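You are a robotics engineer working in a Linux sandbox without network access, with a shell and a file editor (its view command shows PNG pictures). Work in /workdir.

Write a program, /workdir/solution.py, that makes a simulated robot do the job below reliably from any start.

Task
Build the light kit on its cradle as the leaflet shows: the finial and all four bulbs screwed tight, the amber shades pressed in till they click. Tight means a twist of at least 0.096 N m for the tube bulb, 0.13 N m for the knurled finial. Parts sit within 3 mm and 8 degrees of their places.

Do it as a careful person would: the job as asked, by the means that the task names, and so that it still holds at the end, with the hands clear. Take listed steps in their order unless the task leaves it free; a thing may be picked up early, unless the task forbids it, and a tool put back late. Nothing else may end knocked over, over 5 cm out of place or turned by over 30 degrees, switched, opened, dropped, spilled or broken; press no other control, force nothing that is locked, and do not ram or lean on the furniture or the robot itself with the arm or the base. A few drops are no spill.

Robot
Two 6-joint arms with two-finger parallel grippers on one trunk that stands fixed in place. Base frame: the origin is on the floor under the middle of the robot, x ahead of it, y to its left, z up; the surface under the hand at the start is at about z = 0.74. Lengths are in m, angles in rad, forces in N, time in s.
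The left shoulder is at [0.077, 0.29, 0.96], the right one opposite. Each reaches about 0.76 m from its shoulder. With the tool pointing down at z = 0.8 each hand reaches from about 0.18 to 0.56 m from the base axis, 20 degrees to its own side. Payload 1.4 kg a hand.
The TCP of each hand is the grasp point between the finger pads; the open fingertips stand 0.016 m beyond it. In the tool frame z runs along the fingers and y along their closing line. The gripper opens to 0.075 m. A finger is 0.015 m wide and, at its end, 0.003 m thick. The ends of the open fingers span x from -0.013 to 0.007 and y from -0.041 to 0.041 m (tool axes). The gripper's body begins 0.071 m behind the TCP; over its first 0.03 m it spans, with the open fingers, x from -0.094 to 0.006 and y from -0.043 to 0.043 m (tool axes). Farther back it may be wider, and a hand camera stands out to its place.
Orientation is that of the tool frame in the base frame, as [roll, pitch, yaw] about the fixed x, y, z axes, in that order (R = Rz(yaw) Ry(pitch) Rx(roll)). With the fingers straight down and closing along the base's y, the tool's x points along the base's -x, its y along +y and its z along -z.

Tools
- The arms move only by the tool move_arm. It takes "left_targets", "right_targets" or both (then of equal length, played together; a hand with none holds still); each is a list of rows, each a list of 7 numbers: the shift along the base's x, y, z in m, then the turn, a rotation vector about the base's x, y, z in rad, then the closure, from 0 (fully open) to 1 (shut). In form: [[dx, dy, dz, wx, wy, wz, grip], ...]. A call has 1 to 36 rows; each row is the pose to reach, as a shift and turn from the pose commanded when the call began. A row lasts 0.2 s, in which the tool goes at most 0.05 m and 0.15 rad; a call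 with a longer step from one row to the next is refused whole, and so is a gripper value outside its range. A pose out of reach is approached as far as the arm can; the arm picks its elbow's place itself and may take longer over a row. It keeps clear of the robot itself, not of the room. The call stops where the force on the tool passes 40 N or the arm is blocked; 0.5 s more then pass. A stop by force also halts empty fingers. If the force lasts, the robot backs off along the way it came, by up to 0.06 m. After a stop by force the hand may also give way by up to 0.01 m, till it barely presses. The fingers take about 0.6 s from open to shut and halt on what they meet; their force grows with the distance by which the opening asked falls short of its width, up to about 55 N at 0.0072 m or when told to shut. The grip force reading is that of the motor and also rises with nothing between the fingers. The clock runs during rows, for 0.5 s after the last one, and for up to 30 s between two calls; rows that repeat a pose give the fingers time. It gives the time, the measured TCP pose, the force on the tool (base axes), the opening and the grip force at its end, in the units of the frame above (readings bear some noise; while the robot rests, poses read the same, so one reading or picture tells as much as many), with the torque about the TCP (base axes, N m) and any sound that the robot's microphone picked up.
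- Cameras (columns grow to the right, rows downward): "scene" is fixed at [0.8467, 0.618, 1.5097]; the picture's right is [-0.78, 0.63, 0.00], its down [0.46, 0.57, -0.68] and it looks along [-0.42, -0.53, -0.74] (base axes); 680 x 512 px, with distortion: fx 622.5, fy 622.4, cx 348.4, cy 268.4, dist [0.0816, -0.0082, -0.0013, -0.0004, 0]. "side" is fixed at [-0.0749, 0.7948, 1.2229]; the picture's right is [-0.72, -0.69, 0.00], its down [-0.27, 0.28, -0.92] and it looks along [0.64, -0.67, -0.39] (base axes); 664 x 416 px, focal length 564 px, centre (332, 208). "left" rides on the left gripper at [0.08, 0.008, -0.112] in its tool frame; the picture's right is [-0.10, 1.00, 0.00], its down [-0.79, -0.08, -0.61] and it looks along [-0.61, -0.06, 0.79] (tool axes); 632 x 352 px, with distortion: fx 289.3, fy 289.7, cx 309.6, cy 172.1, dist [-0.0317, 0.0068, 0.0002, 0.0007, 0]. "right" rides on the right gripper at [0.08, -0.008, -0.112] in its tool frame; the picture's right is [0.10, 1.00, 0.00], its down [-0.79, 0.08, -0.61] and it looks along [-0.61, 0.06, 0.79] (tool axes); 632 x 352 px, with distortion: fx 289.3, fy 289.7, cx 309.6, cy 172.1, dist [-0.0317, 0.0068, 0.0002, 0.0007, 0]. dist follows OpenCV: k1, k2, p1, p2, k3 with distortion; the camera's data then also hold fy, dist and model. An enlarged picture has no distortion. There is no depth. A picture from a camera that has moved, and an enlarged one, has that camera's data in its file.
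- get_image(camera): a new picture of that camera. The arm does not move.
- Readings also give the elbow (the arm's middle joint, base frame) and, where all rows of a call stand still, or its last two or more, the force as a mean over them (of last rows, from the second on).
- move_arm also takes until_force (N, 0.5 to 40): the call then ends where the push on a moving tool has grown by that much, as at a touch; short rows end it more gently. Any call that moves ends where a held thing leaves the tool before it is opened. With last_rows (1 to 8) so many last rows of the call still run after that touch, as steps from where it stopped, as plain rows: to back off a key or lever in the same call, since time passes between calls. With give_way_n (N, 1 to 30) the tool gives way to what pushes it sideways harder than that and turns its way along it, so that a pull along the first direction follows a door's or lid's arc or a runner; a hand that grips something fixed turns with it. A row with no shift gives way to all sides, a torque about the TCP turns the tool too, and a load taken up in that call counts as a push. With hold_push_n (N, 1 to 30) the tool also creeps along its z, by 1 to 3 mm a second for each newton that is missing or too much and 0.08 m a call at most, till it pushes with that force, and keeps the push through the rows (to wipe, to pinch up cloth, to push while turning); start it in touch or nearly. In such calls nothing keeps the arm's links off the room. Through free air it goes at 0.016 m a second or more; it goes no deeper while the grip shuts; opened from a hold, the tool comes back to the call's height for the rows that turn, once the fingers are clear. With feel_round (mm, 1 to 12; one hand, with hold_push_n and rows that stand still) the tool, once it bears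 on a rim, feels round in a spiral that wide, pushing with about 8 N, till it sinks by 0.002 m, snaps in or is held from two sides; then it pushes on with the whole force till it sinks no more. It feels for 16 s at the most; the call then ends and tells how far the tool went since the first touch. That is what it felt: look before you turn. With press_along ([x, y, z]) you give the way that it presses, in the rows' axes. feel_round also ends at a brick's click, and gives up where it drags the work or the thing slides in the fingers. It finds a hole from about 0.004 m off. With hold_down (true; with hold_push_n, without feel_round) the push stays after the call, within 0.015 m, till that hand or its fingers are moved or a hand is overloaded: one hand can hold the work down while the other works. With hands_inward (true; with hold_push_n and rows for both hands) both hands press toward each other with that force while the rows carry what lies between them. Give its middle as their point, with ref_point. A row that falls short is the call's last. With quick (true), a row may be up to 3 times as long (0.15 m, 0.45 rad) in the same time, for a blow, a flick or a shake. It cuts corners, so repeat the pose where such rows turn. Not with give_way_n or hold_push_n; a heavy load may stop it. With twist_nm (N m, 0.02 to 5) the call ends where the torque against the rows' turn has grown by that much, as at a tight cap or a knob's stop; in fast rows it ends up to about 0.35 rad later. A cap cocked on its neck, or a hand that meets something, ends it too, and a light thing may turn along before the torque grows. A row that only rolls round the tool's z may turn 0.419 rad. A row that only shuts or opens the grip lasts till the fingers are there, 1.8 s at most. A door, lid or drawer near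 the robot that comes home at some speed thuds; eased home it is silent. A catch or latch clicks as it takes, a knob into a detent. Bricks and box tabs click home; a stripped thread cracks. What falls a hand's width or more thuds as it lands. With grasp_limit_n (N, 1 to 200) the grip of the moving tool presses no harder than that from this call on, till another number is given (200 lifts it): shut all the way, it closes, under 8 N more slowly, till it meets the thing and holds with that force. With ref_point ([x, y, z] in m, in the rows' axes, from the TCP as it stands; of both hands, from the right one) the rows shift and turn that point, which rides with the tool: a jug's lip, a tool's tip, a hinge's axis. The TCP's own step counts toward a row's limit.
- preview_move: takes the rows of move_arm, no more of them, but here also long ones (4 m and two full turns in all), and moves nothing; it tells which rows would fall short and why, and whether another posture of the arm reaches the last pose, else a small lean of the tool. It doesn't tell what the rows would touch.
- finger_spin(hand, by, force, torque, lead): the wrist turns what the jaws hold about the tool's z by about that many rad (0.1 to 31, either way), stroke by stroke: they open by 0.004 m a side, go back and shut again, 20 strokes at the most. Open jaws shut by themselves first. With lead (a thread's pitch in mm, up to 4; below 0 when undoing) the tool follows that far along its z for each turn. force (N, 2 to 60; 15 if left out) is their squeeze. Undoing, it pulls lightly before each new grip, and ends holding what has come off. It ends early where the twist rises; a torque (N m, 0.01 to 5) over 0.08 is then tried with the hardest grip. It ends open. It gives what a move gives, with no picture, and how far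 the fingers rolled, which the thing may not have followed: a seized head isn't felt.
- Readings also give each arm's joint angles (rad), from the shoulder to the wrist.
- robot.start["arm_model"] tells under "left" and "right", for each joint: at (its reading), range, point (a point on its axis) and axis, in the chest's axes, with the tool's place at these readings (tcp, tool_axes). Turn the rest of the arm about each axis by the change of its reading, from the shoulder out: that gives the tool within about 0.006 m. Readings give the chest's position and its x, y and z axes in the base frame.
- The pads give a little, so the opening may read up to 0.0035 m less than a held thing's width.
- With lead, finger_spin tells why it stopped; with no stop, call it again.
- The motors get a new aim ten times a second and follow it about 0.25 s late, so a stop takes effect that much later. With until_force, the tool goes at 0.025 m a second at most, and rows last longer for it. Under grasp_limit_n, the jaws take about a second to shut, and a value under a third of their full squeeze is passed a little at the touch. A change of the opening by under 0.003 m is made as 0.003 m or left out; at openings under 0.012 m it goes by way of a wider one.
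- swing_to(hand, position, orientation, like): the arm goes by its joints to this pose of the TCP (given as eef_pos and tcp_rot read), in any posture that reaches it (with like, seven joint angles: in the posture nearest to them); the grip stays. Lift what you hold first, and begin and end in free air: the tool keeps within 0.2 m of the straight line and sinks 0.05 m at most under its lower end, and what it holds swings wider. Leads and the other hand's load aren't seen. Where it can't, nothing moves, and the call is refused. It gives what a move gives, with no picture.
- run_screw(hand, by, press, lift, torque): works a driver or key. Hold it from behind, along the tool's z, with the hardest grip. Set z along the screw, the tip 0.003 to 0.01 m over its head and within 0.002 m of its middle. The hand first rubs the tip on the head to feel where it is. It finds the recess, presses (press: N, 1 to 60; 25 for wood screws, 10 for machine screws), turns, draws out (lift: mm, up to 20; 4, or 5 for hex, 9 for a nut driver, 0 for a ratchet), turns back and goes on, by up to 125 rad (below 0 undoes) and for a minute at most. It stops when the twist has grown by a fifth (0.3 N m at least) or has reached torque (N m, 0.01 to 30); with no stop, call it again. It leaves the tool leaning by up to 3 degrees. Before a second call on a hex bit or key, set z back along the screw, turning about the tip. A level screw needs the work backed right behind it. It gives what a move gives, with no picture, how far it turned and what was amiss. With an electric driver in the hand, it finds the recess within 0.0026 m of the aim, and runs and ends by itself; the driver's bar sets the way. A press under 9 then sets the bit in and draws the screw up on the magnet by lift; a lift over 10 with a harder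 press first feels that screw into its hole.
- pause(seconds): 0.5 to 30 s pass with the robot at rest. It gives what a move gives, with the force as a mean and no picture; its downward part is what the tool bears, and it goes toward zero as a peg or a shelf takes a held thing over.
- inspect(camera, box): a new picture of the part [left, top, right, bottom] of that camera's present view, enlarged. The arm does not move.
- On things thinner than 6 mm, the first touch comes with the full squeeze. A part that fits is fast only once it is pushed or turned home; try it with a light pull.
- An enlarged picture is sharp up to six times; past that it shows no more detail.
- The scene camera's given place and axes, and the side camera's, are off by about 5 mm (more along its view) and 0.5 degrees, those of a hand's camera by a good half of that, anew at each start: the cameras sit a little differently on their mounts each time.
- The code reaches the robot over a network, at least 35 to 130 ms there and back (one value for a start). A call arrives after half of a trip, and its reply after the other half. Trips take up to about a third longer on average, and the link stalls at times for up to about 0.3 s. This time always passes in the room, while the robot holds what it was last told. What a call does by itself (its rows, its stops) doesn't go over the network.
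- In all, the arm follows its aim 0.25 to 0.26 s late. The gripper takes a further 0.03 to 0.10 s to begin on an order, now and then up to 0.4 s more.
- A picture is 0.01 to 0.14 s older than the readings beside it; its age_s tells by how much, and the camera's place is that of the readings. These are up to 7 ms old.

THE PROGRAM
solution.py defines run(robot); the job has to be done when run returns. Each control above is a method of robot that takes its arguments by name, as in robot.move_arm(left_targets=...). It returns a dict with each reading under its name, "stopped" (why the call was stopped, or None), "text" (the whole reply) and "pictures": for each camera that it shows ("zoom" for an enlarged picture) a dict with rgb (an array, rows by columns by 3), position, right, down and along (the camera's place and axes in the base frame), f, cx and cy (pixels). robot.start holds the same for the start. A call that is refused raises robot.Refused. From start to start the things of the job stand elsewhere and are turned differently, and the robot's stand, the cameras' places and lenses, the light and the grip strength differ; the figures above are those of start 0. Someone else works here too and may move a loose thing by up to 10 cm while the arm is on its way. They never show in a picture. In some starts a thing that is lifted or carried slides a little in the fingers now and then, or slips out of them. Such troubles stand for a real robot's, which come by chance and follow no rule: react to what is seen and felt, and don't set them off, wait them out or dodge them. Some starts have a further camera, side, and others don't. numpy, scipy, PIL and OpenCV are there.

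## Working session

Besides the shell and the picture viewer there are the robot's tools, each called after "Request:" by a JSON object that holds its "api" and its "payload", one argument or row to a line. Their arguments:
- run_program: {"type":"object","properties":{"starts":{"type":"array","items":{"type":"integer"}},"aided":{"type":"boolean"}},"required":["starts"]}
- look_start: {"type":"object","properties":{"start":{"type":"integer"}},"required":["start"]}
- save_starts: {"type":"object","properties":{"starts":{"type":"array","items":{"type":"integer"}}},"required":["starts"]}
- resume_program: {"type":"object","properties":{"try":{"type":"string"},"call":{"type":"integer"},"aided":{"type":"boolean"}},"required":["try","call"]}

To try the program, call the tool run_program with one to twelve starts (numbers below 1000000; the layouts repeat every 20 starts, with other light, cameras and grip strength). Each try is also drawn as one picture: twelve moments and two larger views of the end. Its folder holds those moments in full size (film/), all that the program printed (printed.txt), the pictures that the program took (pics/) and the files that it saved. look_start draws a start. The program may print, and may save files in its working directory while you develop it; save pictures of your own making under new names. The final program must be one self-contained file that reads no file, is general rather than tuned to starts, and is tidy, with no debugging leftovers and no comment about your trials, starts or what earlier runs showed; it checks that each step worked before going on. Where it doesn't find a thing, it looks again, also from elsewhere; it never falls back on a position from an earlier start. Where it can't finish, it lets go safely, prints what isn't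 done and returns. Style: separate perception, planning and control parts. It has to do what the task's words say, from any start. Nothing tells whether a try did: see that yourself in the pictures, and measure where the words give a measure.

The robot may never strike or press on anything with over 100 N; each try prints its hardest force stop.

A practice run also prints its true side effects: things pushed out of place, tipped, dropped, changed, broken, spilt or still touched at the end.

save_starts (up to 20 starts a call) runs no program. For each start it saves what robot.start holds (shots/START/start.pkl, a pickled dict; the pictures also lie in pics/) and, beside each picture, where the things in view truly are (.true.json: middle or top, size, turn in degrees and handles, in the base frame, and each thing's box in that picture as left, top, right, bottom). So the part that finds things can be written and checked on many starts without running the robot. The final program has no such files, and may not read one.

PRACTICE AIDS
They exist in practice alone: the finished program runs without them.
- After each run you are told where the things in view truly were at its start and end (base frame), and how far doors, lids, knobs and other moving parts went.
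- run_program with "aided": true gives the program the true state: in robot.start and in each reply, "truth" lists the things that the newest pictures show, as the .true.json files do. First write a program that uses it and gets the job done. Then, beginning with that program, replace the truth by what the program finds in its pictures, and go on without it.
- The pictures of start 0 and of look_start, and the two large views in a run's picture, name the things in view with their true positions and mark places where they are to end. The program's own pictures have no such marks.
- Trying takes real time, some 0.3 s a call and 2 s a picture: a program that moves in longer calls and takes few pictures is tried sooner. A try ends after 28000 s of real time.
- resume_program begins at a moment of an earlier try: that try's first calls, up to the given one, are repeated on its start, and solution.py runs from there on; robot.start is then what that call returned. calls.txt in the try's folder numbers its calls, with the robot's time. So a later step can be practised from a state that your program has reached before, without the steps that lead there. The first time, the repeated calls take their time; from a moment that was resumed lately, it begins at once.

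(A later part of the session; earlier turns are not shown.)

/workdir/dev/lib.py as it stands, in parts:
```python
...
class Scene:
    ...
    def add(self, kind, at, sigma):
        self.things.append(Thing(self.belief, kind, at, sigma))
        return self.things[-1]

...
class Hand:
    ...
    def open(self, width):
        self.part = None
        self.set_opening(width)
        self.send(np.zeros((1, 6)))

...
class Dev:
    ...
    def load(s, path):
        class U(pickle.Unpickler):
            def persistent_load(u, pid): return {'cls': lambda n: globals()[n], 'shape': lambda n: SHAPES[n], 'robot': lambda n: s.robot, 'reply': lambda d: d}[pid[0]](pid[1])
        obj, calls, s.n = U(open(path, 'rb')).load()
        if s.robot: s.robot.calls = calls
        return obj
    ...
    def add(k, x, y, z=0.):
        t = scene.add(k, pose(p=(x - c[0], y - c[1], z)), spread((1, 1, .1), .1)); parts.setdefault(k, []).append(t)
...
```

```bash
cd /workdir && python3 - <<'E'
import re
for s in (133,134):
    L=[l.split() for l in open(f'runs/040_start{s}/calls.txt')]
    print('start',s)
    out=[];prev=0
    for l in L:
        n=int(l[0]);t=float(l[1]);k=l[3]
        if 700<t<1330:
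            out.append((n,t,t-prev,k))
        prev=t
    line=''
    for n,t,d,k in out:
        if k=='move_arm': line+=f' {d:.1f}'
        else:
            line+=' |'+k[0]
            if k=='inspect':
                print(n,t,line); line=''
E
```

```text
start 133
546 703.0  0.8 0.9 1.2 |g |i
549 709.5  6.3 |g |i
553 713.6  1.2 2.6 |g |i
559 720.1  1.7 0.8 2.0 1.6 |g |i
562 724.8  4.1 |g |i
565 727.2  1.8 |g |i
572 733.3  1.5 0.8 0.8 0.8 1.6 |g |i
578 740.3  3.6 0.7 1.2 1.2 |g |i
581 744.7  4.2 |g |i
584 748.2  3.2 |g |i
591 759.0  1.7 1.8 2.2 0.9 3.9 |g |i
598 771.2  1.7 1.8 3.6 0.9 3.8 |g |i
606 784.2  1.7 0.7 2.0 3.6 1.0 3.8 |g |i
614 796.2  1.5 1.8 3.6 1.0 3.8 |g |g |i
621 808.4  1.8 1.7 3.6 1.0 3.9 |g |i
628 820.2  1.5 1.8 3.5 1.0 3.8 |g |i
635 832.5  1.7 2.0 3.6 1.0 3.8 |g |i
642 844.9  1.7 1.8 3.7 0.9 4.1 |g |i
650 857.7  1.6 0.8 1.8 3.5 1.0 3.8 |g |i
661 874.5  1.7 1.8 3.9 1.0 0.9 1.0 1.5 1.0 3.8 |g |i
672 887.3  1.7 1.8 0.9 1.0 1.0 0.9 1.4 3.8 |g |g |i
675 894.8  7.2 |g |i
679 898.7  3.5 |g |g |i
684 904.1  1.5 1.8 1.6 |g |i
688 911.6  6.2 0.8 |g |i
692 915.1  2.1 0.8 |g |i
696 918.7  1.5 1.6 |g |i
702 926.9  5.0 0.8 0.9 1.2 |g |i
705 932.1  5.0 |g |i
708 935.8  3.3 |g |i
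715 947.0  1.7 2.0 2.4 1.0 4.0 |g |i
724 960.9  1.6 1.0 2.0 4.0 0.9 4.0 |g |g |i
732 974.4  1.5 0.8 1.9 4.0 1.0 4.0 |g |i
739 986.9  1.5 1.8 4.0 1.0 4.0 |g |i
746 999.3  1.4 1.8 4.0 1.0 4.0 |g |i
752 1011.2  2.7 3.8 1.0 4.2 |g |i
759 1023.8  1.7 1.7 4.0 1.0 4.0 |g |i
766 1036.3  1.6 1.8 4.0 0.9 4.0 |g |i
778 1054.0  1.7 1.7 4.2 1.0 1.0 1.0 0.9 1.0 1.0 4.0 |g |i
789 1068.0  1.8 2.2 0.9 1.0 0.9 1.0 1.0 1.0 4.0 |g |i
792 1076.8  8.5 |g |i
795 1080.5  3.4 |g |i
800 1085.8  1.4 1.7 1.6 |g |i
805 1093.7  6.3 1.0 |g |g |i
809 1096.8  2.4 |g |g |i
813 1100.7  1.7 1.5 |g |i
821 1112.8  6.6 2.1 0.7 1.2 1.2 |g |g |i
824 1120.3  7.2 |g |i
827 1124.5  3.9 |g |i
838 1142.9  1.6 0.8 0.8 0.8 1.8 3.8 1.0 5.4 2.1 |g |i
846 1162.1  3.0 5.4 2.0 0.9 5.5 2.1 |g |i
856 1182.0  1.7 1.8 5.4 2.0 1.1 5.4 2.2 |g |g |i
865 1201.7  2.0 1.8 5.4 2.0 0.9 5.4 2.0 |g |i
881 1226.3  2.0 1.8 3.3 1.0 1.0 1.0 1.0 1.4 1.6 1.0 1.0 0.9 5.4 2.0 |g |i
886 1236.8  8.8 1.3 |g |g |i
890 1240.8  3.6 |g |g |i
895 1246.4  1.7 1.8 1.5 |g |i
900 1256.3  6.6 2.6 |g |g |i
904 1258.8  1.8 |g |g |i
911 1265.0  1.9 0.8 1.5 1.2 |g |g |i
919 1276.9  6.3 2.4 0.7 1.0 1.2 |g |g |i
922 1285.2  8.0 |g |i
926 1290.0  1.9 2.6 |g |i
935 1306.8  2.0 2.0 4.0 1.0 5.4 2.1 |g |g |i
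943 1326.5  3.0 5.4 2.4 1.0 5.5 2.1 |g |i
start 134
540 701.0  4.6 |g |i
544 704.8  1.5 2.0 |g |i
549 710.0  1.5 1.8 1.6 |g |i
552 713.7  3.3 |g |i
555 716.4  2.3 |g |i
564 725.9  2.0 0.7 0.8 2.6 1.1 0.9 1.2 |g |i
567 732.2  6.1 |g |i
571 736.5  1.3 2.8 |g |i
577 742.6  1.4 0.8 1.8 1.5 |g |i
580 747.9  4.6 |g |i
585 752.0  2.0 0.8 0.8 |g |i
591 757.9  1.5 0.8 1.8 1.1 |g |i
597 766.3  4.7 1.3 0.9 1.2 |g |i
600 770.5  3.9 |g |i
604 774.6  1.2 2.7 |g |i
611 785.0  1.5 1.9 2.2 1.0 3.6 |g |i
618 796.5  1.4 1.7 3.4 1.0 3.7 |g |i
625 807.9  1.4 1.7 3.4 0.9 3.8 |g |i
626 808.0  |i
633 819.8  1.8 1.7 3.4 1.0 3.6 |g |i
640 831.5  1.6 1.7 3.6 0.9 3.6 |g |i
647 843.5  1.7 1.7 3.6 1.0 3.8 |g |i
654 855.3  1.7 1.8 3.5 1.0 3.6 |g |i
661 867.0  1.8 1.7 3.4 1.0 3.6 |g |i
668 879.0  1.8 1.7 3.6 1.0 3.7 |g |i
675 890.8  1.7 1.8 3.5 1.0 3.6 |g |i
687 905.6  1.6 0.7 1.8 2.0 1.0 0.9 1.0 1.0 0.9 3.7 |g |i
690 913.1  7.2 |g |i
694 917.3  1.4 2.5 |g |i
700 923.7  1.7 0.8 1.7 1.6 |g |i
701 923.7  |i
704 930.5  6.3 |g |i
708 934.2  2.2 0.9 |g |i
709 934.2  |i
713 937.9  1.5 1.7 |g |i
719 946.0  5.0 0.7 1.0 1.2 |g |i
722 951.1  4.9 |g |i
725 954.8  3.4 |g |i
734 967.5  1.8 0.7 0.8 1.9 2.3 1.0 4.0 |g |i
741 980.1  1.5 1.8 4.1 1.0 4.0 |g |i
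748 992.6  1.7 1.7 4.0 0.9 4.0 |g |i
754 1004.5  2.8 3.8 1.0 4.1 |g |i
760 1016.2  2.6 4.0 0.9 4.0 |g |i
767 1028.9  1.7 1.8 4.0 1.0 4.0 |g |i
773 1041.0  2.7 4.2 1.0 4.0 |g |i
779 1052.6  2.5 4.0 0.9 4.0 |g |i
787 1066.1  1.6 1.8 4.0 0.9 1.0 4.0 |g |i
798 1079.4  1.5 1.8 0.9 1.0 0.9 1.0 1.0 0.9 4.0 |g |i
801 1087.8  8.1 |g |i
805 1092.2  1.5 2.6 |g |i
814 1100.8  1.4 0.8 0.8 0.7 0.9 1.9 1.5 |g |i
817 1107.4  6.0 |g |i
821 1111.6  2.8 0.8 |g |i
825 1115.9  2.1 1.7 |g |i
833 1127.5  6.4 2.0 0.8 0.9 1.2 |g |g |i
836 1133.9  6.2 |g |i
839 1137.7  3.5 |g |i
847 1153.4  1.6 1.8 3.8 0.9 5.4 2.0 |g |i
856 1173.1  1.9 1.7 5.4 2.2 0.9 5.4 2.0 |g |i
866 1193.5  1.9 0.8 1.7 5.4 2.0 0.9 5.5 2.0 |g |i
875 1212.9  1.7 1.8 5.3 2.0 0.9 5.4 2.1 |g |i
887 1232.6  2.0 1.8 3.3 1.0 0.9 1.0 1.0 0.9 5.5 2.1 |g |i
891 1243.0  8.6 1.5 |g |i
894 1246.7  3.4 |g |i
900 1253.0  1.6 0.8 1.7 1.6 |g |i
904 1262.5  6.4 2.5 |g |i
907 1264.9  1.8 |g |i
914 1271.4  1.7 0.8 0.7 1.5 1.2 |g |i
922 1284.4  7.3 2.5 0.7 1.0 1.2 |g |g |i
925 1292.5  7.8 |g |i
928 1296.8  4.0 |g |i
936 1313.2  1.9 1.8 4.0 0.9 5.4 2.2 |g |i
```

```bash
cd /workdir && python3 - <<'E'
import json,glob,collections
t=collections.defaultdict(set)
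for f in glob.glob('shots/*/pics/*.true.json'):
    for it in json.load(open(f))['things']:
        t[it['name']].add(round(it['yaw']))
for n,v in t.items(): print(n,sorted(v))
for s in range(123,135):
    L=[l.split() for l in open(f'runs/040_start{s}/calls.txt')]
    print('start',s)
    prev=0;line='';rows=[]
    for l in L:
        n=int(l[0]);tt=float(l[1]);k=l[3];d=tt-prev;prev=tt
        if k=='move_arm': line+=f' {d:.1f}'
        elif k=='inspect':
            if line: rows.append((n,tt,line))
            line=''
    for n,tt,line in rows:
        v=[float(x) for x in line.split()]
        if s==133 and 1280<tt<1420: print('  ',n,tt,line)
        elif s!=133 and sum(0.85<=x<=1.05 for x in v)>=4 and tt>1150: print('  ',n,tt,line)
E
```

```text
shade cup [-90]
socket sleeve [-90]
center cap [-90]
finial neck [-90]
tube bulb [90]
amber shade [90]
start 123
   891 1227.0  1.7 1.8 4.6 0.9 1.0 1.0 0.9 1.0 5.4 1.9
   986 1391.2  1.6 0.8 1.7 2.3 0.9 1.0 1.0 1.0 1.2 5.4 2.1
   997 1407.2  1.8 1.7 1.0 0.9 1.0 1.0 0.9 5.4 2.2
start 124
   869 1230.0  1.7 1.8 0.9 1.1 1.0 1.0 1.1 1.0 4.0
   960 1392.6  1.8 1.9 3.3 1.0 1.1 1.0 1.0 1.5 1.1 1.0 1.0 1.0 5.5 2.1
   1053 1562.1  3.1 2.4 1.0 1.1 1.0 1.0 1.1 1.0 1.0 1.1 1.5 1.1 1.0 5.4 2.2
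start 125
   876 1255.2  2.0 1.8 3.3 1.1 1.0 1.1 1.0 1.0 1.5 1.0 1.0 5.4 2.0
   972 1421.3  1.6 1.8 2.3 1.0 1.0 1.0 1.1 1.0 5.5 2.3
start 126
   850 1156.3  1.7 1.8 3.6 1.0 1.0 1.0 1.1 1.0 1.3 3.9
   947 1323.2  2.1 1.9 4.9 1.0 1.0 1.0 1.0 0.8 5.4 1.8
   1036 1486.7  1.6 1.8 2.3 1.0 1.0 1.0 1.0 1.0 0.8 5.4 2.2
start 127
   912 1332.6  2.0 0.9 0.9 2.0 3.6 1.0 1.6 1.2 1.1 1.0 1.6 1.2 1.0 5.5 2.1
   1032 1522.3  2.2 0.9 0.8 0.9 0.9 1.9 2.8 1.0 1.1 1.3 1.1 1.0 5.5 2.3
   1067 1567.8  1.5 0.9 0.9 0.8 1.8 0.9 0.9 1.0 1.3
start 128
   883 1234.5  2.3 0.8 1.6 4.3 1.0 1.0 1.0 1.0 0.9 5.4 2.0
   983 1402.9  1.8 1.6 3.4 1.0 1.0 0.9 1.0 1.0 1.0 1.0 0.9 5.5 1.9
start 129
   871 1155.0  1.6 2.0 3.1 1.0 1.0 1.0 1.0 1.0 1.0 4.2
   969 1321.5  1.9 1.8 3.6 1.0 0.9 1.0 1.0 1.0 1.6 1.0 1.0 5.4 2.0
   1070 1488.4  1.6 1.8 2.4 1.0 1.0 1.0 1.0 1.0 1.0 1.0 1.5 1.0 1.0 5.4 2.3
start 130
   894 1243.2  1.9 2.0 3.0 1.0 1.0 1.0 1.0 1.0 0.9 1.0 5.4 2.2
   990 1409.5  1.6 0.7 1.8 2.6 1.0 1.0 0.9 1.0 1.0 1.0 0.9 1.0 1.0 1.1 5.4 2.3
start 131
   883 1232.0  2.2 0.8 2.0 3.3 0.9 1.0 1.0 1.0 1.0 1.1 1.0 1.0 5.4 2.0
   1021 1426.5  1.5 0.8 1.8 2.2 1.0 0.9 1.0 1.0 1.0 1.0 5.4 2.1
start 132
   906 1241.5  2.8 3.0 1.0 1.0 0.9 1.0 1.0 5.4 2.1
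   1000 1403.7  1.8 1.5 2.1 0.9 1.0 1.0 1.0 0.9 0.9 5.5 2.1
start 133
   922 1285.2  8.0
   926 1290.0  1.9 2.6
   935 1306.8  2.0 2.0 4.0 1.0 5.4 2.1
   943 1326.5  3.0 5.4 2.4 1.0 5.5 2.1
   952 1346.7  1.7 1.8 5.4 2.3 1.2 5.4 2.2
   961 1366.2  2.9 5.4 2.3 1.0 5.4 2.2
   969 1385.9  2.7 5.4 2.4 1.2 5.6 2.1
   982 1404.6  2.8 2.2 0.9 1.0 1.0 1.0 1.0 1.0 5.4 2.2
   985 1411.7  6.7
   989 1415.9  1.5 2.3
start 134
   887 1232.6  2.0 1.8 3.3 1.0 0.9 1.0 1.0 0.9 5.5 2.1
   975 1390.9  1.7 1.7 2.4 1.0 0.9 1.0 1.0 1.0 5.3 2.2
```

```bash
cd /workdir && python3 - <<'E'
# strokes on the last bulb, counted from the call times (a stroke = a look that follows a 24-row swing back)
for s in range(123,135):
    L=[l.split() for l in open(f'runs/040_start{s}/calls.txt')]
    prev=0;cur=[];rows=[]
    for l in L:
        t=float(l[1]);d=t-prev;prev=t
        if l[3]=='move_arm': cur.append(d)
        elif l[3]=='inspect' and cur: rows.append((t,cur)); cur=[]
    groups=[];g=[]
    for t,v in rows:
        if len(v)>=5 and 5.2<=v[-2]<=5.9 and 1.6<=v[-1]<=2.7: g.append(v)
        elif g: groups.append(g); g=[]
    last=[g for g in groups if len(g)>=4][-1]
    print(s,len(last),'strokes; last:',' '.join(f'{x:.1f}' for x in last[-1]))
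E
echo ---; grep -n -i -E "open\(|pickle|np\.load|imread|imwrite|truth|DEV|debug|start [0-9]|run [0-9]|trial|TODO:" solution.py | grep -v -E "hand\.open\(|def open\(|self\.hand\.open\(" ; echo "grep done"; python3 -m py_compile solution.py && echo compiles; for s in $(seq 123 134); do cmp -s solution.py runs/040_start$s/solution.py && echo -n "$s same; "; done; echo; grep -H Setback runs/040_start*/printed.txt; tail -qn1 runs/040_start*/printed.txt | sort | uniq -c
```

```text
123 6 strokes; last: 1.8 1.7 1.0 0.9 1.0 1.0 0.9 5.4 2.2
124 5 strokes; last: 3.1 2.4 1.0 1.1 1.0 1.0 1.1 1.0 1.0 1.1 1.5 1.1 1.0 5.4 2.2
125 5 strokes; last: 1.6 1.8 2.3 1.0 1.0 1.0 1.1 1.0 5.5 2.3
126 5 strokes; last: 1.6 1.8 2.3 1.0 1.0 1.0 1.0 1.0 0.8 5.4 2.2
127 5 strokes; last: 2.2 0.9 0.8 0.9 0.9 1.9 2.8 1.0 1.1 1.3 1.1 1.0 5.5 2.3
128 5 strokes; last: 1.8 1.6 3.4 1.0 1.0 0.9 1.0 1.0 1.0 1.0 0.9 5.5 1.9
129 5 strokes; last: 1.6 1.8 2.4 1.0 1.0 1.0 1.0 1.0 1.0 1.0 1.5 1.0 1.0 5.4 2.3
130 5 strokes; last: 1.6 0.7 1.8 2.6 1.0 1.0 0.9 1.0 1.0 1.0 0.9 1.0 1.0 1.1 5.4 2.3
131 5 strokes; last: 1.5 0.8 1.8 2.2 1.0 0.9 1.0 1.0 1.0 1.0 5.4 2.1
132 5 strokes; last: 1.8 1.5 2.1 0.9 1.0 1.0 1.0 0.9 0.9 5.5 2.1
133 6 strokes; last: 2.8 2.2 0.9 1.0 1.0 1.0 1.0 1.0 5.4 2.2
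134 5 strokes; last: 1.7 1.7 2.4 1.0 0.9 1.0 1.0 1.0 5.3 2.2
---
794:    """Standard deviations of a pose; each argument is one number or three."""
1089:        trials = chance.choice(best, 4000) + size * chance.multivariate_normal(np.zeros(6), doubt, 4000)
1090:        scores = likeness(view, outline, pose(turn(trials[:, 3:]), trials[:, :3]), 2 + 3 * size, mask)
1091:        best = trials[np.argsort(-scores)[:40]]
2204:                if place.kind in THREADS and place in self.todo:
grep done
compiles
123 same; 124 same; 125 same; 126 same; 127 same; 128 same; 129 same; 130 same; 131 same; 132 same; 133 same; 134 same; 
runs/040_start124/printed.txt:Setback: the finial left the fingers
runs/040_start124/printed.txt:Setback: the cup left the fingers
runs/040_start124/printed.txt:Setback: the shade slid in the fingers
runs/040_start125/printed.txt:Setback: the shade isn't where it should be
runs/040_start126/printed.txt:Setback: the finial isn't where it should be
runs/040_start129/printed.txt:Setback: the cup left the fingers
runs/040_start130/printed.txt:Setback: a part has been moved
runs/040_start132/printed.txt:Setback: the left hand is off its line
runs/040_start132/printed.txt:Setback: the left hand is off its line
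     12 The light kit is built.
```

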